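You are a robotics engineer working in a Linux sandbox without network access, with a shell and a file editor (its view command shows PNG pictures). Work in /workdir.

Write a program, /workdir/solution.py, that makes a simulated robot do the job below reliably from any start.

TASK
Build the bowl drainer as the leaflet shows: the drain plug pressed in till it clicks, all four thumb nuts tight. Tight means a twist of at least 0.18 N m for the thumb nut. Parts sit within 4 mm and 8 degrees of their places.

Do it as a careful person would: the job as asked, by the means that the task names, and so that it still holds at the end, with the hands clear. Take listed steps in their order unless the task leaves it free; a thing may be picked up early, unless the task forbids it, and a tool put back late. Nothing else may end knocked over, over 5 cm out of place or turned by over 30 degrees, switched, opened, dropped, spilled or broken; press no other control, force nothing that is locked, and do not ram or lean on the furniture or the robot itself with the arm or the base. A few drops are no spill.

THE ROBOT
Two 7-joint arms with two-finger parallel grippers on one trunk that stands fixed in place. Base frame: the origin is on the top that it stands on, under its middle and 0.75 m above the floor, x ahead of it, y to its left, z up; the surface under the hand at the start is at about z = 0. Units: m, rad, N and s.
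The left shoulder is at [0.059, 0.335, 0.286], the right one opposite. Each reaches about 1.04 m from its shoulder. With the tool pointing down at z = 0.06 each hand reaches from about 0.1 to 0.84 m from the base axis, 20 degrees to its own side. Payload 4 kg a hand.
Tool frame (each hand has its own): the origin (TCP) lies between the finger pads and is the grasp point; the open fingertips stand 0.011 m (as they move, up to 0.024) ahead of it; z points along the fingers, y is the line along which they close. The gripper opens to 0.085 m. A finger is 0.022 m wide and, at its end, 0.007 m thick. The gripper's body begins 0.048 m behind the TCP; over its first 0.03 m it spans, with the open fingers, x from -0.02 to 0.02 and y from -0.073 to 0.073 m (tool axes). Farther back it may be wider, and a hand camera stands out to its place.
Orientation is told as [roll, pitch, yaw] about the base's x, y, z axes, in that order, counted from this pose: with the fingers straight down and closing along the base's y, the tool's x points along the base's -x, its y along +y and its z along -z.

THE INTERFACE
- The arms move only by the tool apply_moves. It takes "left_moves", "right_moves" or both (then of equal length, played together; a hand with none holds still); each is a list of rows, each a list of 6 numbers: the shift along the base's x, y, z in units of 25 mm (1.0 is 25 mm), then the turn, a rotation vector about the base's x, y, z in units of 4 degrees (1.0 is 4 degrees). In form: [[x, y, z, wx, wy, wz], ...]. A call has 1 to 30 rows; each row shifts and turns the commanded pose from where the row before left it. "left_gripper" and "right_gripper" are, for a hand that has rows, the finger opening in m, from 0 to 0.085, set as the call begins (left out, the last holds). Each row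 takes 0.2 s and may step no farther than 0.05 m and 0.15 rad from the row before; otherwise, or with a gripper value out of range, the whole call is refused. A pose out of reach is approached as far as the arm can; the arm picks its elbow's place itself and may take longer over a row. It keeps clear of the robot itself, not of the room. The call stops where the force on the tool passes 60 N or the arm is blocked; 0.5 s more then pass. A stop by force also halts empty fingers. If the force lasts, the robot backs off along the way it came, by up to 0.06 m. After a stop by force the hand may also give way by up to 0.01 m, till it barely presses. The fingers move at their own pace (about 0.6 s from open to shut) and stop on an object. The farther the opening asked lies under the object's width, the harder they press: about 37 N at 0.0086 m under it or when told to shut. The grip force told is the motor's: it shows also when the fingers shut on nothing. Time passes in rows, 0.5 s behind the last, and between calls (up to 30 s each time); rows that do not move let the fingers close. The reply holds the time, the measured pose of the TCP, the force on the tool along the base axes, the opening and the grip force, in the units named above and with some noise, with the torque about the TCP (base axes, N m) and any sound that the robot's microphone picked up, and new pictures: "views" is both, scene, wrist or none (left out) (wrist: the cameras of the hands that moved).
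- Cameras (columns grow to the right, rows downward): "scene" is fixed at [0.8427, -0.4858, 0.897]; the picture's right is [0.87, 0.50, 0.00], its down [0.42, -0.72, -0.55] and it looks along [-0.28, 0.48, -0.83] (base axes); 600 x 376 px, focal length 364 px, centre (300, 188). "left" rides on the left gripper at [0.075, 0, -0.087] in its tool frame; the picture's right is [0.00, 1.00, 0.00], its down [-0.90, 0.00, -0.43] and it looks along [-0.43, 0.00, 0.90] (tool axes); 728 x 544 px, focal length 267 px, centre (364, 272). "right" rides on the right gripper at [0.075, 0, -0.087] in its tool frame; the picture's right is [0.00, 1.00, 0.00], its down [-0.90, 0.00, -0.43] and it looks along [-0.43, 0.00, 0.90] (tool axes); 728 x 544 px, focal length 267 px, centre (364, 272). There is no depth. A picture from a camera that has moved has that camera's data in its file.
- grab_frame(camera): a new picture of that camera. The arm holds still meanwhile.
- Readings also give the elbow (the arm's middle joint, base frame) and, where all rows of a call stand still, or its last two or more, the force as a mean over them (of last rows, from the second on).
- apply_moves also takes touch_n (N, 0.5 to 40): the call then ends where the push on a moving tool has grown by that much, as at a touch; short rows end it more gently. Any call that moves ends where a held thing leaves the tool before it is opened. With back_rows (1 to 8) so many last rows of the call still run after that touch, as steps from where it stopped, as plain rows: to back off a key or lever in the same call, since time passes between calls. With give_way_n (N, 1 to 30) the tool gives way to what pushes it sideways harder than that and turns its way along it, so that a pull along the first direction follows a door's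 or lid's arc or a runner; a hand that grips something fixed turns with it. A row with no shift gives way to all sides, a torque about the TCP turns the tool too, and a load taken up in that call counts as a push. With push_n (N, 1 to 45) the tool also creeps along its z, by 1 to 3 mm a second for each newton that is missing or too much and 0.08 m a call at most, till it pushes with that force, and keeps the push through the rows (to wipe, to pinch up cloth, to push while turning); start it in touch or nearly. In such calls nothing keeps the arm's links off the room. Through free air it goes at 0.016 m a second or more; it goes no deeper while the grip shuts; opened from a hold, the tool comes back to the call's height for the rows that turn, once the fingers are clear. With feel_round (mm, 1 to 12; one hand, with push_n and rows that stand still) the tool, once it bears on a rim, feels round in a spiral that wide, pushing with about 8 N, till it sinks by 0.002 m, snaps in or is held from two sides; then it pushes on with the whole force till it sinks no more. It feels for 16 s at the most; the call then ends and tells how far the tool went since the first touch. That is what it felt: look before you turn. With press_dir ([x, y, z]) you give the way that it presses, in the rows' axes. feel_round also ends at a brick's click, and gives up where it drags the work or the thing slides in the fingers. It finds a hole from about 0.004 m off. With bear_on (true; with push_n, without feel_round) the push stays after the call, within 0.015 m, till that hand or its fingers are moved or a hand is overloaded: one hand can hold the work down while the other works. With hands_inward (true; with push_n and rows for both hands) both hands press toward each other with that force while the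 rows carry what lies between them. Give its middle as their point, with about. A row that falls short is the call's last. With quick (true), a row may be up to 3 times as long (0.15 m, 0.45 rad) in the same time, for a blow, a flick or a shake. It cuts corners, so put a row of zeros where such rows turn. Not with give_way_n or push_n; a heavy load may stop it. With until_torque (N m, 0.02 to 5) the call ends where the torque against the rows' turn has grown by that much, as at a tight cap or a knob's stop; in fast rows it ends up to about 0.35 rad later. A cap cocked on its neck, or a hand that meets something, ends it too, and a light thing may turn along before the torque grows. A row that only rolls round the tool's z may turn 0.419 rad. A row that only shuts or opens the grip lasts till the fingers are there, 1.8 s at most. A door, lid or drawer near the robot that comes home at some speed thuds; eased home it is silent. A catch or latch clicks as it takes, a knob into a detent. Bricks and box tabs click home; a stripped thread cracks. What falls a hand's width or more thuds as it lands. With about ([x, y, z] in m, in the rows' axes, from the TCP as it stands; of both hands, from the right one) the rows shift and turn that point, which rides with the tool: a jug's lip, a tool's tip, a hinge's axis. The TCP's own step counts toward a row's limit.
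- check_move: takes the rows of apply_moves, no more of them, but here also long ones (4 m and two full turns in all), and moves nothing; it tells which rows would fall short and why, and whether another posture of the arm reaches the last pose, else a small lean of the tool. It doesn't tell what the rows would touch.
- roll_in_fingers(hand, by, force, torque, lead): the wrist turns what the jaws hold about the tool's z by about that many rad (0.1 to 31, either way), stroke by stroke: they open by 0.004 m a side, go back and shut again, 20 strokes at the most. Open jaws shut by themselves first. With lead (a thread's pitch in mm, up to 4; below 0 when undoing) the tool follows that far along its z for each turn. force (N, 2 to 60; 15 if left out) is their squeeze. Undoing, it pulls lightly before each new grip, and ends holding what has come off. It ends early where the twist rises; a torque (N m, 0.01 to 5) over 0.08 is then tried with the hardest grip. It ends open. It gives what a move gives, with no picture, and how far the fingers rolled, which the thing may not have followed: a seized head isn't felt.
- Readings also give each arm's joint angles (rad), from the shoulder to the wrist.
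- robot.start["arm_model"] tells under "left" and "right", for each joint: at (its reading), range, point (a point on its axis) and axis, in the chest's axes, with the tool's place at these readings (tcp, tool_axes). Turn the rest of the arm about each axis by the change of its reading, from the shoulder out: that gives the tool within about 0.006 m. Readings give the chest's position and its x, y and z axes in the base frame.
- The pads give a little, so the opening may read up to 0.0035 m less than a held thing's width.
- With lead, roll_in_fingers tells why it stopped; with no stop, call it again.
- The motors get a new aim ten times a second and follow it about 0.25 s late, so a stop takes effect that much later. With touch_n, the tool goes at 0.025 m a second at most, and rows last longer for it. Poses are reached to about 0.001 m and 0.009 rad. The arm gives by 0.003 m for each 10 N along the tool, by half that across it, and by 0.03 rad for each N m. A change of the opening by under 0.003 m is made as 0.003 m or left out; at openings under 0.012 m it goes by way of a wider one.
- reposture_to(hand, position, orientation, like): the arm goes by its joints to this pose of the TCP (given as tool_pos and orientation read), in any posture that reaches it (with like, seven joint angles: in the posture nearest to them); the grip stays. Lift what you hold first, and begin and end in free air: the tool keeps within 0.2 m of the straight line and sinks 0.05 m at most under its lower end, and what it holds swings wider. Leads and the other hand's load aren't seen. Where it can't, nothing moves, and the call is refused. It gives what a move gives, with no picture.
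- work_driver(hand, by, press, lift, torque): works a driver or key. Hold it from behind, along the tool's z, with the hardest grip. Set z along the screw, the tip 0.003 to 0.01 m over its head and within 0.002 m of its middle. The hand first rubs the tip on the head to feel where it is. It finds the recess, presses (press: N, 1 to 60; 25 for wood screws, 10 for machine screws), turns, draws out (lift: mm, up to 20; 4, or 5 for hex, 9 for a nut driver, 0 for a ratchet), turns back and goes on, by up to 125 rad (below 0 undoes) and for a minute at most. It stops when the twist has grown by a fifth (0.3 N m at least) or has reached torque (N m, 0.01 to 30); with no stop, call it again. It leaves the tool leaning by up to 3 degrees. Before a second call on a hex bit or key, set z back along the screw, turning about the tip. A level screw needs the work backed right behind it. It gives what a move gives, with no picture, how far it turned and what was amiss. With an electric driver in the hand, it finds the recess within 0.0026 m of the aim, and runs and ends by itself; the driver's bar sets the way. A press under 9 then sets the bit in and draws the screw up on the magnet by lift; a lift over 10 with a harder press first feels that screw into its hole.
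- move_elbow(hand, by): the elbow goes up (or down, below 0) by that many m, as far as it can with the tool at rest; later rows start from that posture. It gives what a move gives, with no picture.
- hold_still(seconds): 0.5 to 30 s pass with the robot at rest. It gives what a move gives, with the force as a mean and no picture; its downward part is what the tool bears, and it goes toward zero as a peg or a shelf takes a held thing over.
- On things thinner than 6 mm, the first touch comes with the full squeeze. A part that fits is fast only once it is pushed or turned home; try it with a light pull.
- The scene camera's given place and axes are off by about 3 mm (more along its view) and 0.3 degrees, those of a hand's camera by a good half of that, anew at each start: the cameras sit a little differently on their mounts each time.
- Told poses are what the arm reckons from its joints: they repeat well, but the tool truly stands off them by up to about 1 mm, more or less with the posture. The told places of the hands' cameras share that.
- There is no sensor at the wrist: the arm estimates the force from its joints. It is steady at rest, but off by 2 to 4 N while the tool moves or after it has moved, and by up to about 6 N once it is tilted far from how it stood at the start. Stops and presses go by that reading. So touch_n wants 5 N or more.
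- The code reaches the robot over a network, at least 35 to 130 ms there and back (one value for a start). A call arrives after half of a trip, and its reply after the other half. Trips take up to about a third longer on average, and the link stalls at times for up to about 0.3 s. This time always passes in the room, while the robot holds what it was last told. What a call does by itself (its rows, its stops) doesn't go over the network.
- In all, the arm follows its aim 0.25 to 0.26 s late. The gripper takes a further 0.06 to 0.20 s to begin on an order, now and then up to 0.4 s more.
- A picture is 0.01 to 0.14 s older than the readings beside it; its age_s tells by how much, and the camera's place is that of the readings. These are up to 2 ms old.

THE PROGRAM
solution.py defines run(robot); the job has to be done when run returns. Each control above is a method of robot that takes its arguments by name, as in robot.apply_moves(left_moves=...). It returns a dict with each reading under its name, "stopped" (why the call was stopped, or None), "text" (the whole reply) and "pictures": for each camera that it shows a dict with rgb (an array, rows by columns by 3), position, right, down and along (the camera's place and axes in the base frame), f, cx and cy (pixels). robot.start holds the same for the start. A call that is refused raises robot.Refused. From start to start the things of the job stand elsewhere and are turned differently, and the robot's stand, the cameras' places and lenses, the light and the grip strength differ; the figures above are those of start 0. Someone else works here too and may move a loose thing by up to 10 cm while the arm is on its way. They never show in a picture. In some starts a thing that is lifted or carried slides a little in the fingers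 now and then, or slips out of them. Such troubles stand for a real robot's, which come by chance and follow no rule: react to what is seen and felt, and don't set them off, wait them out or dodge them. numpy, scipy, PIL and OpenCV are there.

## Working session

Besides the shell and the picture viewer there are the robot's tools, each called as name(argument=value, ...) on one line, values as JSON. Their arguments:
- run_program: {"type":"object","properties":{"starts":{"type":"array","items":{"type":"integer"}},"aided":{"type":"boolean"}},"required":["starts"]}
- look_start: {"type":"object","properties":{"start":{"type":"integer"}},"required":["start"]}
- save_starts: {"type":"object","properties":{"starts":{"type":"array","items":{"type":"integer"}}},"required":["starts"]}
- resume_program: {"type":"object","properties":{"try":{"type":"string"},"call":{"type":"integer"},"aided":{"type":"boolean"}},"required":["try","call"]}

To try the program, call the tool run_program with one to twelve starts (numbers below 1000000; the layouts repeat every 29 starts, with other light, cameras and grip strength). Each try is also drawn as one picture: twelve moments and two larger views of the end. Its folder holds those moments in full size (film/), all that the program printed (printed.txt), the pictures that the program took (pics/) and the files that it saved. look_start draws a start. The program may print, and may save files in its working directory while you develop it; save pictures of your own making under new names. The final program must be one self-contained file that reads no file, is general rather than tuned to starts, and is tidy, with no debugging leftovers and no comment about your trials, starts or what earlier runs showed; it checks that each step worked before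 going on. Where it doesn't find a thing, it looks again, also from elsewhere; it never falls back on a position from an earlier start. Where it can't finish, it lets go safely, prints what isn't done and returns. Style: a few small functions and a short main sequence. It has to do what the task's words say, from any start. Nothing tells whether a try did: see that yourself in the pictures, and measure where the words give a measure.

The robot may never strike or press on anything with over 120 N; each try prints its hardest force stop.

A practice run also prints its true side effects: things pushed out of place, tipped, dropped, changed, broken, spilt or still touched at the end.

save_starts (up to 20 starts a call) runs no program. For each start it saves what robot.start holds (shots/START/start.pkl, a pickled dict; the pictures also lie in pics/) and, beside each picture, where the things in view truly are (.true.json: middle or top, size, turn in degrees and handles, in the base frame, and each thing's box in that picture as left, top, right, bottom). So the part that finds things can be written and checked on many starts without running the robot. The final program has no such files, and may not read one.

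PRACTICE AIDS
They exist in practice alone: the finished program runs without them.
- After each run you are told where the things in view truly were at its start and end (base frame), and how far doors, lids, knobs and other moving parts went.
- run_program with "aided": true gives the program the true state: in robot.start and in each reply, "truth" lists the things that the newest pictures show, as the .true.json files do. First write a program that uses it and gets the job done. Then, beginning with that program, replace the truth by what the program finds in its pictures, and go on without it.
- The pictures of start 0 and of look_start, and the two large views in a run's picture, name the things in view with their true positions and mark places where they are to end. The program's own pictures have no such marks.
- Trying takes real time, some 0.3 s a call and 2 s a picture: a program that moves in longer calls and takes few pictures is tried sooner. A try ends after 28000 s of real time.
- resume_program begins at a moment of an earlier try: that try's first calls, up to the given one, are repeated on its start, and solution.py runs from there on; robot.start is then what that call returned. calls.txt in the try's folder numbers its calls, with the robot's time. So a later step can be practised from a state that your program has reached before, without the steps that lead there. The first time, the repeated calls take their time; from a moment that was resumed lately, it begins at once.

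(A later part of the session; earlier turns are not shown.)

```bash
cd /workdir && ls runs | tail -5; d=$(ls -d runs/016*); echo $d; cut -c1-220 $d/printed.txt | head -90; cat z_res0.py; cat mkres.py; cat ed.py
```

```text
014_start5810
014_start9672
015_start20305
015_start31351
016_start31351
runs/016_start31351
['arm_model', 'chest axes', 'chest position', 'left_elbow', 'left_finger_force', 'left_finger_gap', 'left_force', 'left_joint angles', 'left_moment', 'left_orientation', 'left_tool_pos', 'pictures', "right joints allow a
===== wire shelf real 0 call 0
#1 t472.9 [0.1+3.6s] apply {'right_moves': 3, 'right_gripper': 0.085}   @ p[443, -84, 235] q[0.31, 0.44, -0.38, 1.57, 0.17, 1.16, -0.72] sw11 lee150
#2 t474.1 [0.0+10.4s] apply {'right_moves': 3, 'views': 'wrist'}   @ p[442, -84, 236] q[0.32, 0.44, -0.38, 1.56, 0.18, 1.17, -0.73] sw11 lee150
   find wire shelf []
#3 t493.8 [18.8+14.7s] apply {'right_moves': 3, 'right_gripper': 0.085}   @ p[386, -50, 236] q[0.43, 0.39, -0.4, 1.65, 0.17, 1.14, -0.86] sw11 lee153
#4 t495.0 [0.0+3.0s] apply {'right_moves': 3, 'views': 'wrist'}   @ p[387, -50, 236] q[0.42, 0.39, -0.4, 1.65, 0.16, 1.13, -0.86] sw11 lee153
   find wire shelf [(0.32, [461, -101, 18], 0)]
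#5 t518.8 [22.0+20.6s] apply {'right_moves': 5, 'right_gripper': 0.085}   @ p[516, -50, 236] q[0.36, 0.61, -0.34, 1.27, 0.2, 1.29, -0.7] sw13 lee140
#6 t520.0 [0.0+3.0s] apply {'right_moves': 3, 'views': 'wrist'}   @ p[516, -51, 235] q[0.36, 0.62, -0.34, 1.27, 0.2, 1.29, -0.7] sw13 lee140
   find wire shelf [(0.32, [458, -100, 18], 0)]
#7 t545.1 [23.5+18.1s] apply {'right_moves': 4, 'right_gripper': 0.085}   @ p[478, -149, 275] q[0.18, 0.4, -0.34, 1.48, 0.14, 1.28, -0.53] sw10 lee152
#8 t546.4 [0.0+2.5s] apply {'right_moves': 3, 'views': 'wrist'}   @ p[478, -150, 277] q[0.17, 0.4, -0.34, 1.48, 0.14, 1.28, -0.53] sw10 lee152
#9 t548.6 [0.1+1.9s] apply {'right_moves': 4, 'right_gripper': 0.085}   @ p[426, -70, 276] q[0.34, 0.4, -0.41, 1.5, 0.16, 1.28, -0.76] sw11 lee153
#10 t549.8 [0.0+2.7s] apply {'right_moves': 3, 'views': 'wrist'}   @ p[426, -71, 276] q[0.33, 0.39, -0.41, 1.51, 0.15, 1.27, -0.75] sw11 lee153
#11 t551.3 [0.1+1.3s] apply {'right_moves': 4, 'right_gripper': 0.085}   @ p[474, 31, 276] q[0.53, 0.64, -0.37, 1.1, 0.22, 1.44, -0.86] sw16 lee139
#12 t552.5 [0.0+2.2s] apply {'right_moves': 3, 'views': 'wrist'}   @ p[474, 30, 276] q[0.53, 0.64, -0.37, 1.1, 0.22, 1.44, -0.86] sw15 lee139
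   rack wire shelf 0 [(0.71, [-26, 2, 37], 4), (0.23, [-7, 43, 105], 4), (0.23, [-11, 35, 122], 11), (0.23, [-14, 36, 117], 11)]
#13 t568.3 [13.6+9.3s] apply {'right_moves': 6, 'right_gripper': 0.085}   @ p[477, -149, 276] q[0.17, 0.4, -0.36, 1.48, 0.15, 1.28, -0.54] sw10 lee152
#14 t569.5 [0.0+2.3s] apply {'right_moves': 3, 'views': 'wrist'}   @ p[478, -150, 276] q[0.16, 0.4, -0.36, 1.48, 0.14, 1.28, -0.54] sw10 lee152
#15 t571.8 [0.1+2.0s] apply {'right_moves': 4, 'right_gripper': 0.085}   @ p[426, -71, 276] q[0.32, 0.39, -0.43, 1.5, 0.17, 1.28, -0.76] sw12 lee153
#16 t573.0 [0.0+2.2s] apply {'right_moves': 3, 'views': 'wrist'}   @ p[427, -71, 276] q[0.32, 0.4, -0.43, 1.5, 0.16, 1.28, -0.76] sw12 lee153
#17 t574.6 [0.1+1.3s] apply {'right_moves': 4, 'right_gripper': 0.085}   @ p[475, 30, 276] q[0.52, 0.64, -0.39, 1.1, 0.23, 1.44, -0.87] sw16 lee139
#18 t575.9 [0.0+2.1s] apply {'right_moves': 3, 'views': 'wrist'}   @ p[475, 30, 277] q[0.52, 0.64, -0.39, 1.1, 0.23, 1.44, -0.87] sw16 lee139
   inspect wire hoop q0.66 d[ 0.4 -0.1  1.6] r[-6.7 -0.5  0. ] err [-0.8 -0.3 -0.5] tilt 7/7
   inspect wire hoop q0.68 d[-0.4  0.4 -0.2] r[ 1.  -0.1 -1. ] err [-1.2  0.6 -0.2] tilt 1/0
   inspect wire hoop q0.25 d[-2.  -3.5 -1.8] r[0.2 2.4 1.1] err [-2.   7.2 -4.9] tilt 3/19
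   rack wire hoop 0 [(0.77, [6, 0, 48], 18), (0.77, [7, 0, 48], 18), (0.77, [6, 0, 48], 18), (0.77, [6, 0, 48], 18)]
   rack wire hoop 0 [(0.66, [-83, 0, 48], 7), (0.66, [-83, 0, 48], 7), (0.66, [-83, 0, 48], 7), (0.66, [-83, 0, 48], 7)]
   plan wire shelf 6.39 right relay
#19 t607.2 [30.7+19.0s] apply {'right_moves': 6, 'right_gripper': 0.085}   @ p[471, -58, 136] q[0.24, 0.71, -0.39, 1.49, 0.08, 1.07, -0.76] sw16 lee134
#20 t608.2 [0.0+1.4s] move_ {'hand': 'right', 'by': 0.0171}   @ p[471, -58, 136] q[0.26, 0.7, -0.36, 1.49, 0.05, 1.07, -0.74] sw15 lee134
#21 t609.4 [0.0+2.4s] apply {'right_moves': 3, 'views': 'wrist'}   @ p[472, -58, 120] q[0.27, 0.73, -0.35, 1.49, 0.06, 1.05, -0.74] sw15 lee132
   relocate wire shelf q0.69 d[ 0.4  0.1 -0.5] r[-0.1 -0.1 -0. ] err [-0.3  0.3  0.6] tilt 4/4
#22 t616.9 [6.4+4.8s] apply {'right_moves': 1, 'right_gripper': 0.062}   @ p[472, -58, 120] q[0.26, 0.73, -0.35, 1.5, 0.06, 1.03, -0.74] sw15 lee132
#23 t620.1 [0.0+4.4s] apply {'right_moves': 13, 'touch_n': 9}   @ p[472, -57, 59] q[0.29, 0.82, -0.32, 1.54, 0.08, 0.91, -0.74] sw15 lee124
#24 t621.8 [0.0+3.1s] apply {'right_moves': 1, 'right_gripper': 0.038}   @ p[472, -56, 60] q[0.29, 0.82, -0.32, 1.55, 0.08, 0.89, -0.74] sw15 lee124
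#25 t622.9 [0.0+2.3s] move_ {'hand': 'right', 'by': 0.016}   @ p[472, -56, 60] q[0.31, 0.81, -0.28, 1.55, 0.04, 0.89, -0.71] sw13 lee124
#26 t627.7 [0.1+7.7s] apply {'right_moves': 20}   @ p[564, -390, 58] q[-0.22, 0.86, -0.2, 1.4, 0.19, 1.06, -0.04] sw10 lee135
#27 t628.9 [0.0+10.6s] apply {'right_moves': 3, 'views': 'wrist'}   @ p[565, -388, 51] q[-0.22, 0.88, -0.2, 1.4, 0.19, 1.06, -0.04] sw10 lee133
   load q0.71 d[ 0.4 -0.1 -0.8] r[ 0.6 -0.4 -0.2] err [ 1.  -0.2  1.1] tilt 1/1
   load q0.72 d[ 0.4 -0.1 -0.9] r[ 0.6 -0.4 -0.2] err [ 1.1 -0.2  1.2] tilt 1/1
#28 t631.0 [0.2+3.5s] apply {'right_moves': 8, 'touch_n': 6} stopped in row 6 (right hand): the force on the tool changed by as much as was asked  @ p[564, -388, 45] q[-0.21, 0.88, -0.19, 1.42, 0.2, 1.02, -0.05] sw9 lee1
#29 t632.1 [0.0+2.1s] apply {'right_moves': 1, 'right_gripper': 0.0572}   @ p[564, -388, 45] q[-0.21, 0.88, -0.19, 1.41, 0.2, 1.03, -0.04] sw9 lee133
#30 t633.7 [0.0+3.3s] apply {'right_moves': 5, 'views': 'wrist'}   @ p[564, -387, 74] q[-0.21, 0.84, -0.2, 1.4, 0.19, 1.09, -0.04] sw9 lee136
===== wire shelf real 284 call 30
#31 t637.8 [0.2+3.8s] apply {'right_moves': 16, 'right_gripper': 0.085}   @ p[477, -150, 276] q[0.21, 0.39, -0.28, 1.49, 0.11, 1.27, -0.5] sw8 lee152
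#32 t639.0 [0.0+2.2s] apply {'right_moves': 3, 'views': 'wrist'}   @ p[479, -150, 276] q[0.22, 0.4, -0.28, 1.48, 0.12, 1.28, -0.51] sw8 lee152
#33 t640.5 [0.1+1.2s] apply {'right_moves': 4, 'right_gripper': 0.085}   @ p[425, -71, 276] q[0.37, 0.38, -0.35, 1.51, 0.13, 1.27, -0.74] sw10 lee153
#34 t641.7 [0.0+2.4s] apply {'right_moves': 3, 'views': 'wrist'}   @ p[427, -71, 276] q[0.37, 0.39, -0.35, 1.51, 0.13, 1.27, -0.73] sw10 lee153
#35 t643.2 [0.1+1.2s] apply {'right_moves': 4, 'right_gripper': 0.085}   @ p[474, 31, 275] q[0.56, 0.63, -0.32, 1.1, 0.19, 1.44, -0.84] sw13 lee139
#36 t644.4 [0.0+2.2s] apply {'right_moves': 3, 'views': 'wrist'}   @ p[475, 30, 277] q[0.55, 0.62, -0.32, 1.11, 0.18, 1.43, -0.84] sw14 lee140
   inspect wire hoop q0.06 d[-0.9 -7.  -0.7] r[-7.8 -0.1  0.2] err [-2.4 50.7 -0.7] tilt 8/0
   rack wire hoop 0 [(0.37, [-87, 0, 47], 0), (0.37, [-87, 0, 47], 0), (0.37, [-87, 0, 47], 0), (0.36, [-6, -81, 40], 6)]
   rack wire hoop 0.3 [(0.37, [-87, 0, 47], 0), (0.37, [-87, 0, 47], 0), (0.37, [-87, 0, 47], 0), (0.36, [-6, -81, 40], 6)]
   rack wire hoop 0.6 [(0.37, [-87, 0, 47], 0), (0.37, [8, -84, 66], 59), (0.37, [-87, 0, 47], 0), (0.37, [-87, 0, 47], 0)]
===== wire hoop real 372 call 36
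#37 t677.0 [75.1+22.4s] apply {'right_moves': 6, 'right_gripper': 0.085}   @ p[425, -88, 150] q[0.37, 0.5, -0.31, 1.77, 0.18, 0.89, -0.75] sw10 lee147
#38 t678.2 [0.0+3.1s] apply {'right_moves': 3, 'views': 'wrist'}   @ p[425, -89, 149] q[0.37, 0.51, -0.3, 1.77, 0.19, 0.9, -0.76] sw10 lee146
   find wire hoop []
   gone wire hoop [465.6 -43.7  48.4]
   find wire hoop [(0.5, [464, -38, 41], 6), (0.38, [541, -65, 40], 95), (0.41, [540, -60, 40], 8)]
#39 t687.5 [7.9+6.2s] apply {'right_moves': 5, 'right_gripper': 0.085}   @ p[378, -70, 153] q[0.35, 0.47, -0.48, 1.86, 0.29, 0.87, -0.43] sw14 lee150
#40 t688.5 [0.0+0.8s] move_ {'hand': 'right', 'by': 0.016}   @ p[378, -70, 153] q[0.38, 0.47, -0.43, 1.85, 0.26, 0.87, -0.41] sw13 lee150
#41 t689.7 [0.0+2.3s] apply {'right_moves': 3, 'views': 'wrist'}   @ p[378, -69, 150] q[0.37, 0.48, -0.43, 1.86, 0.25, 0.86, -0.4] sw13 lee149
   find wire hoop [(0.63, [463, -37, 46], 0), (0.36, [465, -38, 41], 89), (0.38, [461, -38, 42], 94), (0.32, [389, -22, 42], 10)]
#42 t700.1 [9.4+6.7s] move_ {'hand': 'right', 'by': 0.0156}   @ p[378, -69, 149] q[0.42, 0.46, -0.36, 1.86, 0.21, 0.86, -0.36] sw11 lee149
#43 t702.5 [0.1+2.2s] apply {'right_moves': 5, 'right_gripper': 0.085}   @ p[508, -70, 158] q[0.34, 0.66, -0.32, 1.46, 0.22, 1.06, -0.17] sw13 lee137
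#44 t703.7 [0.0+2.4s] apply {'right_moves': 3, 'views': 'wrist'}   @ p[508, -69, 150] q[0.34, 0.67, -0.31, 1.47, 0.22, 1.04, -0.18] sw13 lee136
   find wire hoop [(0.66, [463, -37, 46], 0), (0.4, [461, -37, 41], 94), (0.34, [475, -37, 39], 94), (0.39, [461, -38, 41], 97)]
#45 t715.0 [8.5+7.7s] apply {'right_moves': 8, 'right_gripper': 0.085}   @ p[478, -164, 276] q[0.14, 0.38, -0.34, 1.51, 0.13, 1.27, 0.03] sw9 lee153
#46 t716.2 [0.0+2.7s] apply {'right_moves': 3, 'views': 'wrist'}   @ p[478, -164, 277] q[0.14, 0.39, -0.34, 1.5, 0.13, 1.28, 0.03] sw9 lee153
#47 t717.8 [0.1+1.4s] apply {'right_moves': 4, 'right_gripper': 0.085}   @ p[426, -84, 277] q[0.33, 0.37, -0.37, 1.52, 0.14, 1.27, -0.2] sw10 lee153
#48 t719.0 [0.0+2.3s] apply {'right_moves': 3, 'views': 'wrist'}   @ p[426, -84, 277] q[0.33, 0.37, -0.38, 1.52, 0.14, 1.27, -0.19] sw10 lee153
#49 t720.5 [0.1+1.4s] apply {'right_moves': 4, 'right_gripper': 0.085}   @ p[474, 17, 276] q[0.51, 0.61, -0.35, 1.15, 0.2, 1.41, -0.31] sw14 lee141
#50 t721.7 [0.0+2.4s] apply {'right_moves': 3, 'views': 'wrist'}   @ p[474, 16, 276] q[0.51, 0.6, -0.35, 1.15, 0.2, 1.41, -0.31] sw14 lee141
   rack wire hoop 0 [(0.65, [17, 0, 46], 0), (0.64, [17, 0, 46], 0), (0.64, [17, 0, 46], 0), (0.64, [17, 0, 46], 0)]
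#51 t734.1 [10.4+8.4s] apply {'right_moves': 8, 'right_gripper': 0.085}   @ p[378, -209, 209] q[0.04, 0.22, -0.38, 1.98, 0.1, 0.96, 0.06] sw6 lee161
#52 t735.8 [0.0+2.7s] apply {'right_moves': 5, 'views': 'wrist'}   @ p[378, -209, 150] q[0.08, 0.33, -0.35, 2.07, 0.16, 0.78, -0.01] sw8 lee156
   find wire hoop [(0.31, [532, -305, 44], 97), (0.31, [389, -121, 39], 11), (0.36, [553, -48, 40], 0), (0.31, [388, -111, 36], 11)]
#53 t745.3 [7.6+7.0s] apply {'right_moves': 7, 'right_gripper': 0.085}   @ p[507, -209, 192] q[0.05, 0.5, -0.32, 1.62, 0.17, 1.05, 0.11] sw10 lee148
#54 t746.7 [0.0+2.5s] apply {'right_moves': 4, 'views': 'wrist'}   @ p[508, -209, 150] q[0.06, 0.56, -0.3, 1.68, 0.19, 0.94, 0.09] sw10 lee145
   find wire hoop [(0.36, [547, -55, 39], 11)]
#55 t753.6 [3.9+4.9s] apply {'right_moves': 11, 'right_gripper': 0.085}   @ p[392, 57, 208] q[0.59, 0.6, -0.46, 1.42, 0.28, 1.18, -0.04] sw17 lee144
#56 t754.6 [0.0+1.6s] move_ {'hand': 'right', 'by': 0.017}   @ p[392, 56, 208] q[0.61, 0.6, -0.42, 1.42, 0.25, 1.18, -0.02] sw16 lee144
#57 t756.2 [0.0+10.0s] apply {'right_moves': 5, 'views': 'wrist'}   @ p[393, 57, 150] q[0.61, 0.66, -0.4, 1.5, 0.28, 1.03, -0.03] sw16 lee140
   find wire hoop [(0.32, [362, 88, 40], 96), (0.31, [362, 98, 40], 96), (0.55, [385, 47, 39], 9), (0.32, [362, 109, 40], 96), (0.5, [479, 103, 40], 10), (0.33, [362, 126, 40], 96), (0.3, [375, 101, 47], 17)]
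#58 t761.1 [4.0+3.3s] move_ {'hand': 'right', 'by': 0.0158}   @ p[392, 57, 150] q[0.64, 0.65, -0.35, 1.5, 0.24, 1.03, 0.0] sw14 lee140
#59 t763.2 [0.1+1.8s] apply {'right_moves': 7, 'right_gripper': 0.085}   @ p[523, 56, 207] q[0.55, 0.81, -0.33, 0.99, 0.24, 1.38, 0.22] sw16 lee124
#60 t764.8 [0.0+2.6s] apply {'right_moves': 5, 'views': 'wrist'}   @ p[521, 57, 151] q[0.55, 0.85, -0.32, 1.11, 0.25, 1.22, 0.19] sw15 lee121
LIMIT = 2300
def fall(w, kind, aside, turn=0):
    print("===== fall", kind.name, aside, "real %.0f" % (time.time() - REC["t0"]), "call", w.robot.n)
    w.search(kind)
    move = next_move(w.bench, w.arms, kind); w.take(move); arm = move.arm
    if move.seat is None:
        w.set_down(arm, move.goal); move.thing.place = w.bench.grounded(kind.shape, kind.levelled(move.thing.place)); return False
    seat = inverse(w.bench.tray.place) @ move.goal
    w.aim(arm, seat)
    if any(aside):
        inward = w.bench.tray.place[:3, :3] @ (np.array(aside) * MM * [-np.sign(seat[0, 3] + 0.035) or 1, -np.sign(seat[1, 3]) or 1, 1])
        arm.go(shifted(arm.tool, UP * inward[2]), turned(shifted(arm.tool, inward), UP * turn, arm.tool[:3, 3]))
    thing, arm.load = arm.load, None
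    arm.follow([], gap=arm.grip + 0.02, rest=4)
    thing.lose(arm.tool[:3, 3]); arm.drops.append(thing.lost_at)
    return True
def pick_out(w, kind):
    print("===== pick out", kind.name, "real %.0f" % (time.time() - REC["t0"]), "call", w.robot.n)
    w.search(kind)
    if not w.bench.strays(kind): print("DEV not on rack"); return True
    move = next_move(w.bench, w.arms, kind); w.take(move)
    spot = w.bench.free_spots(kind.shape)[:8]
    place = min((flat(*s[:2], 0, yaw) @ kind.levelled(move.start)[[0, 1, 2, 3]] * 1 for s in spot[:1] for yaw in [0]), key=lambda p: 0)
    place = w.bench.grounded(kind.shape, pose(np.r_[spot[0][:2], 0], kind.levelled(move.start)[:3, :3]))
    place = min((shifted(place, np.r_[s[:2] - spot[0][:2], 0]) for s in spot), key=lambda p: move.arm.strain(p @ move.hold.tool))
    w.set_down(move.arm, place); move.thing.place = w.bench.grounded(kind.shape, kind.levelled(move.thing.place))
    return True
def _run(robot):
    if type(robot.r).__name__ == "Mock":
        m = robot.r; w = Worker(robot); b = w.bench; b.mat, b.leaflet = m.B.mat, m.B.leaflet
        for kind, places in LEAFLET_STEPS[:5]:
            for t, s in zip([t for t in m.B.things if t.kind is kind], places): t.seat = s
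        m.B.move_tray(m.B.tray.place)
        for t, u in zip(b.things, m.B.things): t.place, t.seat = u.place, u.seat
    else:
        print(sorted(robot.start))
        robot.start = dict(robot.start); robot.start.setdefault("arm_model", MODEL); robot.start["pictures"] = {"left": None, "right": None}
        Arm.calibrate = staticmethod(lambda picture: None)
        w = Worker(robot); b = w.bench; b.mat, b.leaflet = np.array(STATE[0]), np.array(STATE[1])
        for arm in w.arms: arm.mount = np.array(MOUNTS[arm.side])
        for t, (p, s) in zip(b.things, STATE[2]): t.place, t.seat = np.array(p), s and np.array(s)
        b.things[1].lose(w.arms[1].tool[:3, 3]); w.arms[1].drops.append(b.things[1].lost_at)
    for arm in w.arms: arm.ledge = carry(b.leaflet, LEAFLET_TOP)
    def attempt(*steps):
        try:
            for step in steps: w.persist(*step)
            print("DEV DONE")
        except Stuck as e:
            print("DEV STUCK", e)
            for t in b.things[:]:
                if t.place is None or t.seat is None and t is not b.tray and b.over_tray(t.middle): b.things.remove(t)
        except SystemError: raise
        except Exception: print(traceback.format_exc())
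    def fit_one(kind):
        n = len(b.fitted(kind)); w.fit_next(kind); return len(b.fitted(kind)) > n
    attempt((13, w.fit_next, SHELF))
    if b.fitted(SHELF):
        attempt((3, fall, w, RAIL, (25, 5, 15), 0.15), (5, fit_one, RAIL))
        attempt((3, fall, w, RAIL, (0, 0, 0)), (5, fit_one, RAIL))
        attempt((3, fall, w, NUT, (0, 0, 0)), (3, pick_out, w, NUT))
        attempt((3, fall, w, NUT, (30, 20, 8)), (3, pick_out, w, NUT))
    w.persist(3, w.park)
_search = Worker.search
def search(w, kind):
    n = w.robot.n; la = w.look_at
    def look(*a):
        if w.robot.n > n + 40: raise Stuck('DEV long search')
        return la(*a)
    w.look_at = look
    try: _search(w, kind)
    finally: del w.look_at
Worker.search = search
from lib import *
run='015_start31351'
mat,leaf,ps=pickle.load(open('b31351.pkl','rb'))
L=lambda a: None if a is None else np.round(a,7).tolist()
mounts={s:L(Arm.calibrate(load_pic(f'/workdir/runs/{run}/pics/000_{s}.png'))) for s in('left','right')}
model=json.loads(json.dumps(start(2)['arm_model'],default=lambda a:a.tolist()))
open('z_res.py','w').write('\nSTATE=%r\nMOUNTS=%r\nMODEL=%r\n'%((L(mat),L(leaf),[(L(p),L(s)) for p,s in ps]),mounts,model)+open('z_res0.py').read())
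def sub(path, old, new, count=1):
    s = open(path).read()
    assert s.count(old) >= 1, (path, old)
    open(path, 'w').write(s.replace(old, new, count))
def cut(path, a, b, new):
    s = open(path).read(); i = s.index(a); j = s.index(b, i) if b else len(s)
    open(path, 'w').write(s[:i] + new + s[j:])
W='src/j_work.py'; H='src/h_world.py'; K='src/f_kinds.py'; A='src/g_arm.py'; P='src/i_plan.py'; Z='z_dev.py'; M='mock.py'; V='src/d_view.py'; F='src/e_find.py'; C='src/c_parts.py'
```

```bash
cd /workdir && cat t44.py; echo ------; cat t43.py; echo -----; cat lib.py; echo ----; cat runall.sh sum.sh; sed -n 1,200p mock.py
```

```text
from lib import *
import lib
run='016_start31351'
for s in('left','right'): lib._mounts[run,s]=Arm.calibrate(load_pic(f'/workdir/runs/015_start31351/pics/000_{s}.png'))
files=sorted(f[:-4] for f in os.listdir(f'runs/{run}/pics') if f.endswith('.png'));print(files)
calls=[int(l[1:].split()[0]) for l in open(f'/workdir/runs/{run}/printed.txt') if l.startswith('#') and "'views'" in l]
cp=dict(zip(calls[::-1],files[::-1]));print(cp)
ims=[zoom(run_view(run,cp[c]),[],p,r=r,scale=s) for c,p,r,s in ((21,[.465,-.09,.04],120,2),(27,[.556,-.4,.04],240,1),(30,[.556,-.408,.03],240,1),(66,[.556,-.408,.03],60,4),(68,[.556,-.408,.03],80,3),(83,[.556,-.408,.03],80,3))]
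mont(ims,3,'v/a.png')
------
from lib import *
import time
run='015_start31351'
b=Bench();b.mat,b.leaflet,ps=pickle.load(open('b31351.pkl','rb'))
for t,(p,s) in zip(b.things,ps): t.place,t.seat=p,s
if sys.argv[1]=='a':
    vs=[run_view(run,n) for n in ('226_right','232_right','237_right')]
    b.things[1].lose(np.zeros(3));b.find_on_rack(SHELF,vs)
    hs=b.fitted(HOOP);hs[0].lose(np.zeros(3));hs[2].lose(np.zeros(3))
    for _ in b.missing(HOOP): b.find_on_rack(HOOP,vs)
    mont([zoom(v,[(t.shape,t.place) for t in hs if t.place is not None],hs[1].middle,r=80,scale=3) for v in vs],3,'v/a.png')
    for cost in (0,):
        class R: start=start(2)
        arms=[Arm(R,s) for s in('left','right')]
        m=next_move(b,arms,SHELF);print(m.hold.tool[:3,3]/MM,b.crowding(m.hold,m.start,[m.thing]))
else:
    near=[run_view(run,n) for n in '011_right 016_right 019_right 022_right 024_right 033_left 036_left 039_left'.split()]
    for t in b.things[1:]:
        if t.seat is not None: t.lose(np.zeros(3))
    vs=best_views(TRAY.shape,b.tray.place,near);p,q=b.measure_tray(b.tray.place,vs,4);print(q);b.move_tray(p)
    for kind in (HOOP,PLUG,HOLDER,DIVIDER,LEG):
        t0=time.time();b.find_on_rack(kind,vs);print('== absent',kind.name,round(time.time()-t0),[t.middle for t in b.loose(kind)])
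        for t in b.loose(kind): t.lose(np.zeros(3))
-----
import os,sys
os.environ['OMP_NUM_THREADS']='1';os.environ['OPENBLAS_NUM_THREADS']='1'
import glob
exec(compile(''.join(open(f).read() for f in sorted(glob.glob('/workdir/src/[a-z]_*.py'))),'/workdir/all.py','exec'))
open('/workdir/all.py','w').write(''.join(open(f).read() for f in sorted(glob.glob('/workdir/src/[a-z]_*.py'))))
cv2.setNumThreads(1)
from dev import *
from mont import mont
def draw(v,items,scale=2,gamma=1):
    im=cv2.resize((255*(v.image[:,:,::-1].clip(0,255)/255)**gamma).astype('u1'),None,fx=scale,fy=scale,interpolation=cv2.INTER_CUBIC)
    for sh,T in items:
        e=v.edges(sh,T,[(m,U) for m,U in items if U is not T],3000)
        for p in e.pixels: cv2.circle(im,tuple(((p+.5)*scale*8-4).astype(int)),5,(0,0,255),-1,shift=3)
    return im
def start_views(st):
    S=start(st);V=[View(S['pictures']['scene'],told_place(S['pictures']['scene']))]
    M=finger_marks();M.middle=CAMERA[:3,3]
    for side in('left','right'):
        p=S['pictures'][side];tool=pose(S[side+'_tool_pos'],told_place(p)[:3,:3]@CAMERA[:3,:3].T)
        P,q=fit(M,np.eye(4),[View(p,CAMERA)],spread(2.5,.15))
        V.append(View(p,tool@inverse(P)@CAMERA,tool,S[side+'_finger_gap']))
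    return V
def log(*a): print(*a)
_mounts={}
def run_view(run,name,gap=.085):
    side=name.split('_')[1]
    if (run,side) not in _mounts: _mounts[run,side]=Arm.calibrate(load_pic(f'/workdir/runs/{run}/pics/000_{side}.png'))
    p=load_pic(f'/workdir/runs/{run}/pics/{name}.png');tool=told_place(p)@inverse(CAMERA)
    return View(p,tool@_mounts[run,side],tool,gap)
def zoom(v,items,point,r=55,scale=5,gamma=.55):
    im=draw(v,items,scale,gamma);x,y=(v.project(np.array(point))[0]*scale).astype(int);R=r*scale
    return cv2.copyMakeBorder(im,R,R,R,R,cv2.BORDER_CONSTANT)[y:y+2*R,x:x+2*R]
import re
def call_pics(run):
    files=sorted(f[:-4] for f in os.listdir(f'/workdir/runs/{run}/pics') if f.endswith('.png') and not f.startswith('000'))
    calls=[int(l[1:].split()[0]) for l in open(f'/workdir/runs/{run}/printed.txt') if l.startswith('#') and "'views'" in l]
    return dict(zip(calls,files))
----
# usage: runall.sh tag starts...
tag=$1; shift
printf '%s\n' "$@" | xargs -P ${J:-2} -I{} sh -c "python3 mock.py {} > v/${tag}{}.txt 2>&1"
grep -hE "plan|Once more|Stopped|HIT|RESULT|END|short|Error|Trace|found.*None|\*\*" "$@" | cut -c1-250
from lib import *
import lib,copy,time
exec(compile(open('/workdir/z_dev.py').read(),'/workdir/z_dev.py','exec'),lib.__dict__)
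if os.environ.get('X'): exec(compile(open(os.environ['X']).read(),os.environ['X'],'exec'),lib.__dict__)
KINDS={k.name:k for k in KIT}
def S(): return Shape()
def look_solids(kind):
    sol=[(p,c,col) for p,c,col in kind.shape.solids]
    x=S()
    def hole(d,z0,z1,a=0,b=0): x.solid(ring(d,z0-.05,a,b)+ring(d,z1+.05,a,b),HOLE)
    if kind is TRAY:
        for s in SOCKETS: x.solid(block(13.2,13.2,29,30.05,*s),HOLE)
        hole(20,17,18,*DRAIN)
    if kind is SHELF:
        for a in(105,-105):
            for b in(64,-64): hole(7,0,11.3,a,b)
    if kind is RAIL:
        for b in(64,-64): hole(7.4,0,12.9,0,b)
    if kind is NUT:
        hole(6.4,0,16);sol=sol[1:]
        for k in range(8): x.solid([tuple(carry(flat(yaw=k*np.pi/4),(a,b,z))) for a,b in((0,0),(10.55,-4.37),(12.6,-.85),(12.6,.85),(10.55,4.37)) for z in(3.8,16)],TEAL)
    if kind is HOLDER:
        sol=[];x.solid(block(51,51,0,3),TEAL)
        x.solid(block(46,46,3,3.2),6)
        for s in(-1,1): x.solid(block(45.8,.2,3,69.3,0,s*22.8),6).solid(block(.2,45.8,3,69.3,s*22.8),6)
        for s in(-1,1): x.solid(block(51.6,2.9,0,69.5,0,s*24.35),TEAL).solid(block(2.9,51.6,0,69.5,s*24.35),TEAL)
    return sol+x.solids
SHEET=[(a,b,8) for a,b,_ in S().solid(block(420,300,-3,0,0,155),0).solids]+[S().solid(block(w,h,0,.2,a,b),0).solids[0][:2]+(7,) for a,b,w,h in DRAWINGS]
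LOOK={k:look_solids(k) for k in KIT}
LOOK[TRAY]=[(a,b,10 if i==0 else c) for i,(a,b,c) in enumerate(LOOK[TRAY])]
COL={10:(160,160,158),6:(8,55,55),LIGHT:(190,190,188),TEAL:(20,125,125),DARK:(38,38,42),HOLE:(25,25,28),STEEL:(150,150,160),9:(58,58,66),7:(130,135,140),8:(195,205,225)}
def render(frame,pic,bodies,rng):
    H,W=pic['rgb'].shape[:2];f=pic['f'];c=np.array([pic['cx'],pic['cy']])-.5
    zb=np.full((H,W),9,'f4');im=np.full((H,W,3),110,'f4');back=inverse(frame);sun=unit(np.array([.3,.5,.8]))
    for solids,T in bodies:
        M=back@T
        for planes,corners,col in solids:
            P=carry(M,corners)
            if P[:,2].max()<.01: continue
            if P[:,2].min()<.01: u0,v0,u1,v1=0,0,W,H
            else:
                q=P[:,:2]/P[:,2:]*f+c;u0,v0=np.maximum(np.floor(q.min(0)).astype(int),0);u1,v1=np.minimum(np.ceil(q.max(0)).astype(int)+1,(W,H))
            if u1<=u0 or v1<=v0: continue
            n=(planes[:,:3]@M[:3,:3].T).astype('f4');d=(planes[:,3]-n@M[:3,3]).astype('f4')
            x=((np.arange(u0,u1)-c[0])/f).astype('f4')[None];y=((np.arange(v0,v1)-c[1])/f).astype('f4')[:,None]
            near=np.zeros((v1-v0,u1-u0),'f4');far=near+9;idx=np.zeros(near.shape,'u1')
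            for k in range(len(n)):
                r=n[k,0]*x+(n[k,1]*y+n[k,2]);t=-d[k]/np.where(r==0,1e-9,r)
                m=(r<0)&(t>near);near[m]=t[m];idx[m]=k;far=np.where(r>0,np.minimum(far,t),far)
            hit=(near<far)&(near>0.005)&(near<zb[v0:v1,u0:u1]);zb[v0:v1,u0:u1][hit]=near[hit]
            nw=planes[:,:3]@T[:3,:3].T;sh=.62+.25*nw@sun+.15*nw[:,2]
            im[v0:v1,u0:u1][hit]=(sh[:,None]*np.array(COL[col]))[idx[hit]]
    return np.clip(cv2.GaussianBlur(im,(0,0),.7)+rng.normal(size=(H,W,1))*1.5,0,255).astype('u1')
def true_bench(st,rng):
    B=Bench();tr=truth(st);t=[t for t in tr if t['name']=='drip tray'][0]
    B.mat=flat(*t['centre'][:2],0,np.radians(t['yaw']))@flat(0,-.06)
    B.leaflet=pickle.load(open('/workdir/leaflets.pkl','rb'))[st%29]
    for t in tr:
        k=KINDS[t['name']];th=B.missing(k)[0];yaw=np.radians(t['yaw'])
        rest=k.rests[0] if t['tilt']<25 else min(k.rests,key=lambda r:abs(np.degrees(np.arccos(r[2,2]))-t['tilt']))
        if k is LEG: yaw+=np.pi
        if k is PLUG: yaw+=np.pi/2*(1 if st%2 else -1)
        if k is NUT and 25<t['tilt']<60:
            x,y,_=carry(inverse(B.mat),t['centre']);yaw=heading(B.mat)+(np.pi/2*np.sign(y) if abs(abs(y)-.16)<abs(abs(x)-.44) else np.pi*(x<0))
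            rest=pose(rotation=rot(Y*np.radians(t['tilt'])));rest=shifted(rest,-carry(rest,k.shape.middle))@flat(yaw=rng.uniform(0,1))
        T=B.grounded(k.shape,flat(*t['centre'][:2],0,yaw)@rest)
        th.place=B.settled(k.shape,T) if 3<t['tilt']<25 else T
    for k in KIT:
        for th in B.missing(k):
            while 1:
                T=B.mat@flat(rng.uniform(.1,.42),rng.uniform(-.14,.1),0,rng.uniform(0,6))@k.rests[0]
                if B.clearance([(k.shape,T)])>.012: th.place=T;break
    return B
class Refused(Exception): pass
class Mock:
    mock=1;Refused=Refused
    def __init__(s,st,trouble=''):
        s.rng=np.random.default_rng(st);s.B=true_bench(st,s.rng);s.S=start(st);s.t=0;s.hits=[];s.trouble=trouble;s.done=set()
        class R: start=s.S
        s.A={d:Arm(R,d) for d in('left','right')}
        for a in s.A.values(): a.gap=a.ask=OPEN;a.q=a.joints[6];a.mount=CAMERA;a.ledge=carry(s.B.leaflet,LEAFLET_TOP);a.fine=a.posture(a.tool)[2]
        s.start=s.reply(['left','right','scene']);s.start['arm_model']=s.S['arm_model']
    def place(s,th):
        for a in s.A.values():
            if a.load is th: return a.tool@a.held
        return th.place
    def reply(s,cams=(),stopped=None,text=''):
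        r=dict(stopped=stopped,text=text,time_s=s.t,pictures={});r['chest position']=s.S['chest position']
        for d,a in s.A.items():
            r[d+'_tool_pos']=a.tool[:3,3].round(4).tolist();r[d+'_orientation']=Rotation.from_matrix(a.tool[:3,:3]@DOWN).as_euler('xyz').round(3).tolist()
            r[d+'_force']=[0,0,0];r[d+'_finger_gap']=a.gap;r[d+'_joint angles']=[0]*5+[1,a.q];r[d+'_elbow']=a.shoulder+a.links(a.tool)[0]
        for d in cams:
            p=dict(s.S['pictures'][d]);F=told_place(p) if d=='scene' else s.A[d].tool@CAMERA
            bodies=[(LOOK[t.kind],s.place(t)) for t in s.B.things]+[([(a,b,9) for a,b,_ in MAT_SHAPE.solids],s.B.mat),
                ([(a,b,8) for a,b,_ in S().solid(block(1600,1000,-30,0,0,295),0).solids],s.B.mat),(SHEET,s.B.leaflet@pose(rotation=rot(X*np.pi/3)))]
            bodies+=[(gripper(round(a.gap/MM)).solids,a.tool) for a in s.A.values()]
            p.update(rgb=render(F,p,bodies,s.rng),position=F[:3,3],right=F[:3,0],down=F[:3,1],along=F[:3,2]);r['pictures'][d]=p
            if os.environ.get('PICS'): cv2.imwrite('v/m%03d.png'%getattr(s,'np',0),p['rgb'][:,:,::-1]);s.np=getattr(s,'np',0)+1
        r['truth']=[dict(name=t.kind.name,centre=carry(s.place(t),t.shape.middle),tilt=round(np.degrees(angle(s.place(t)[:3,2],UP)))) for t in s.B.things]
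        return r
    def column(s,th,T):
        for kind,seats in LEAFLET_STEPS:
            for seat in seats if kind is th.kind else []:
                for tw in kind.twins:
                    G=s.B.tray.place@seat@tw;d=(T-G)[:3,3]
                    if np.hypot(*d[:2])<1.6*MM and (twist(T,G)<.06 or kind in(NUT,PLUG) and T[2,2]>.995): return G,seat@tw
        return None,None
    def blocked(s,a,tool):
        hand=[(gripper(round(a.gap/MM)),tool),(WRIST,tool)]
        if s.B.headroom(hand)<-.5*MM and min(carry(tool,hand[0][0].corners)[:,2]-s.B.floor(carry(tool,hand[0][0].corners)))<-.5*MM: return 'hand-ground'
        if a.leeway(tool)<.07: return 'upper arm'
        if min(distance(sh,T,LEAFLET,s.B.leaflet) for sh,T in hand)<-.008: return 'leaflet'
        for th in s.B.things:
            if th.place is not None:
                for sh,T in hand:
                    if np.linalg.norm(carry(T,sh.middle)-th.middle)<sh.radius+th.shape.radius and distance(sh,T,th.shape,th.place)<-1.5*MM: return 'hand-'+th.kind.name
        if a.load:
            T=tool@a.held;G,_=s.column(a.load,T)
            if G is not None: return 'seat' if T[2,3]<G[2,3]+(5*MM if a.load.kind is NUT else 0) else None
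            if s.B.grounded(a.load.shape,T)[2,3]>T[2,3]+.5*MM: return 'load-ground'
            if s.B.clearance([(a.load.shape,T)])<-.5*MM: return 'load-thing'
    def grip(s,a,ask):
        a.ask=ask
        if a.load:
            if ask>a.gap:
                th=a.load;T=a.tool@a.held;a.load=None;G,seat=s.column(th,T);a.gap=ask
                if G is not None and T[2,3]-G[2,3]<th.kind.entry: th.place,th.seat=G,seat
                else:
                    th.place=s.B.settled(th.shape,T,s.B.bodies(th))
                    if T[2,3]-th.place[2,3]>4*MM: s.hits.append('dropped %s %.0f'%(th.kind.name,(T[2,3]-th.place[2,3])/MM))
            return
        if ask<a.gap:
            for th in s.B.things[1:]:
                if th.place is None: continue
                P=carry(inverse(a.tool)@th.place,np.vstack([th.shape.points,th.shape.corners]));tip=finger_tip(ask+9*MM)
                P=P[(np.abs(P[:,0])<.011)&(P[:,2]<tip)&(P[:,2]>tip-.037)&(np.abs(P[:,1])<a.gap/2+.002)]
                if len(P) and np.ptp(P[:,1])>ask:
                    a.load=th;a.held=shifted(inverse(a.tool)@th.place,-Y*(P[:,1].max()+P[:,1].min())/2);a.gap=np.ptp(P[:,1])-.2*MM;th.place=th.seat=None;return
        a.gap=ask
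    def disturb(s,a,speed):
        if 'move' in s.trouble and not a.load and speed>.01:
            for th in s.B.things:
                if th.kind not in s.done and th.seat is None and th.place is not None and np.linalg.norm(th.middle-a.tool[:3,3])<.12 and s.rng.random()<.3:
                    for _ in range(20):
                        T=shifted(th.place,rot(UP*s.rng.uniform(0,7))@X*s.rng.uniform(.03,.1))
                        if th.kind is not TRAY: T=s.B.settled(th.shape,T)
                        if s.B.clearance([(th.shape,T)],[th])>.004 and s.B.on_table(T[:3,3]):
                            print('** moved',th.kind.name,(T-th.place)[:3,3]/MM);s.B.move_tray(T) if th.kind is TRAY else setattr(th,'place',T);s.done.add(th.kind);break
        if a.load and 'rack' in s.trouble and a.load.kind not in s.done and speed>.002 and s.B.over_tray(a.tool[:3,3]) and s.rng.random()<.15 and a.load.kind.name.split()[1] in s.trouble:
            th=a.load;s.done.add(th.kind);T=a.tool@a.held;G,_=s.column(th,T);a.load=None;a.gap=a.ask
            if G is None or s.rng.random()<.4:
                for k in range(100):
                    P=flat(*(T[:2,3]+s.rng.normal(size=2)*(.01+.002*k)),0,heading(T)+s.rng.normal()*.3)@th.kind.rests[s.rng.integers(len(th.kind.rests))]
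                    G=s.B.settled(th.shape,P,[(TRAY_FLOOR,s.B.tray.place)]+[b for b in s.B.bodies() if not(th.kind is SHELF and b[0] in (HOOP.shape,LEG.shape))])
                    if s.B.clearance([(th.shape,G)])>-.002 and s.B.over_tray(carry(G,th.shape.middle)) and (G[2,3]<.045 or th.kind in (RAIL,NUT)): break
                if th.kind is SHELF:
                    h=s.B.fitted(HOOP)[0];h.seat=None;h.place=shifted(h.place,s.B.tray.place[:3,0]*.011)
            print('** fell on rack',th.kind.name,carry(inverse(s.B.tray.place),G[:3,3])/MM,G[2,2]);th.place=G;return 'the held thing left the tool'
        if a.load and speed>.012 and a.load not in s.done and s.rng.random()<.03:
            th=a.load
            if 'drop' in s.trouble and s.rng.random()<.5:
                s.done.add(th)
                for k in range(100):
                    T=s.B.grounded(th.shape,flat(*(a.tool[:2,3]+s.rng.normal(size=2)*(.02+.002*k)),0,s.rng.uniform(0,7))@th.kind.rests[s.rng.integers(len(th.kind.rests))])
                    T=s.B.settled(th.shape,T)
                    if s.B.clearance([(th.shape,T)])>.002 and s.B.on_table(T[:3,3]): break
                print('** dropped',th.kind.name,T[:3,3]/MM,T[2,2]);th.place=T;a.load=None;a.gap=a.ask;return 'the held thing left the tool'
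            if 'slide' in s.trouble:
                s.done.add(th);a.held=shifted(turned(a.held,Y*s.rng.normal()*.08,np.array([0,0,.018])),a.tool[2,:3]*[1,0,1]*-.003);print('** slid',th.kind.name)
    def apply_moves(s,left_moves=None,right_moves=None,left_gripper=None,right_gripper=None,views=None,touch_n=None,push_n=None,press_dir=None,feel_round=None,**k):
        d='left' if left_moves else 'right';a=s.A[d];rows=np.array(left_moves or right_moves);g=left_gripper if d=='left' else right_gripper
        if not 1<=len(rows)<=30 or np.linalg.norm(rows[:,:3],axis=1).max()*.025>.05 or (np.linalg.norm(rows[:,3:],axis=1)*np.radians(4)>np.where((np.abs(rows[:,:3]).max(1)<1e-6)&(np.linalg.norm(np.cross(rows[:,3:],a.tool[:3,2]),axis=1)<1.5),.419,.15)).any(): raise Refused('row too long')
        if g is not None: s.grip(a,g);s.t+=.5
        stopped=None;text='';s.t+=.6
        if not push_n and np.abs(rows).max()>0 and getattr(a,'pushed',0) and rows[:,2].sum()>0:
            rows=rows.copy();left=a.pushed*.6*MM/.025;a.pushed=0
            for row in rows: t=min(left,max(row[2],0));row[2]-=t;left-=t
        if push_n:
            a.pushed=push_n
            rows=np.tile([0,0,-.04,0,0,0],(60,1));s.t-=10;touch_n=1
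        for row in rows:
            goal=pose(a.tool[:3,3]+row[:3]*.025,rot(np.radians(row[3:]*4))@a.tool[:3,:3]);step=apart(goal,a.tool)
            s.t+=max(.2,step/.025 if touch_n else 0)
            dist,bend,roll=a.posture(goal);q=a.fine+(roll-a.fine+np.pi)%(2*np.pi)-np.pi
            if a.wrist_strain(goal)>4.5: s.hits.append('wrist %.0f'%a.wrist_strain(goal))
            if apart(a.within_reach(goal),goal)>.02: s.hits.append('inner')
            if dist>.732 or bend>2.03 or abs(q)>3.5: text='row fell short %.2f %.2f %.2f'%(dist,bend,q);s.hits.append(text);break
            for tool in between(a.tool,goal,MM if touch_n and goal[2,3]<a.tool[2,3] and s.blocked(a,goal) else .02) if step>1e-5 or twist(goal,a.tool)>1e-4 else []:
                why=s.blocked(a,tool)
                if why and not(tool[2,3]>a.tool[2,3]+.5*apart(tool,a.tool) and s.blocked(a,a.tool)):
                    if not(why=='seat' and a.load.kind is NUT) and not (why=='hand-drain plug' and a.gap<.001) and (why not in('seat','load-ground') or not touch_n): s.hits.append(why+('(touch)' if touch_n else ''));print('** HIT',why)
                    if touch_n: stopped='touch';break
                a.tool=tool
            a.fine=q;a.q=float(np.clip(q,-3.05,3.05))
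            stopped=stopped or s.disturb(a,step)
            if stopped: break
        if push_n: stopped=None;text='heard: snap' if push_n>30 and (not a.load or s.rng.random()<.5) else ''
        return s.reply([d] if views else [],stopped,text)
    def reposture_to(s,hand,position,orientation,like):
        a=s.A[hand];a.tool=pose(position,Rotation.from_euler('xyz',orientation).as_matrix()@DOWN);a.q=a.fine=a.posture(a.tool)[2];s.t+=4;return s.reply()
```

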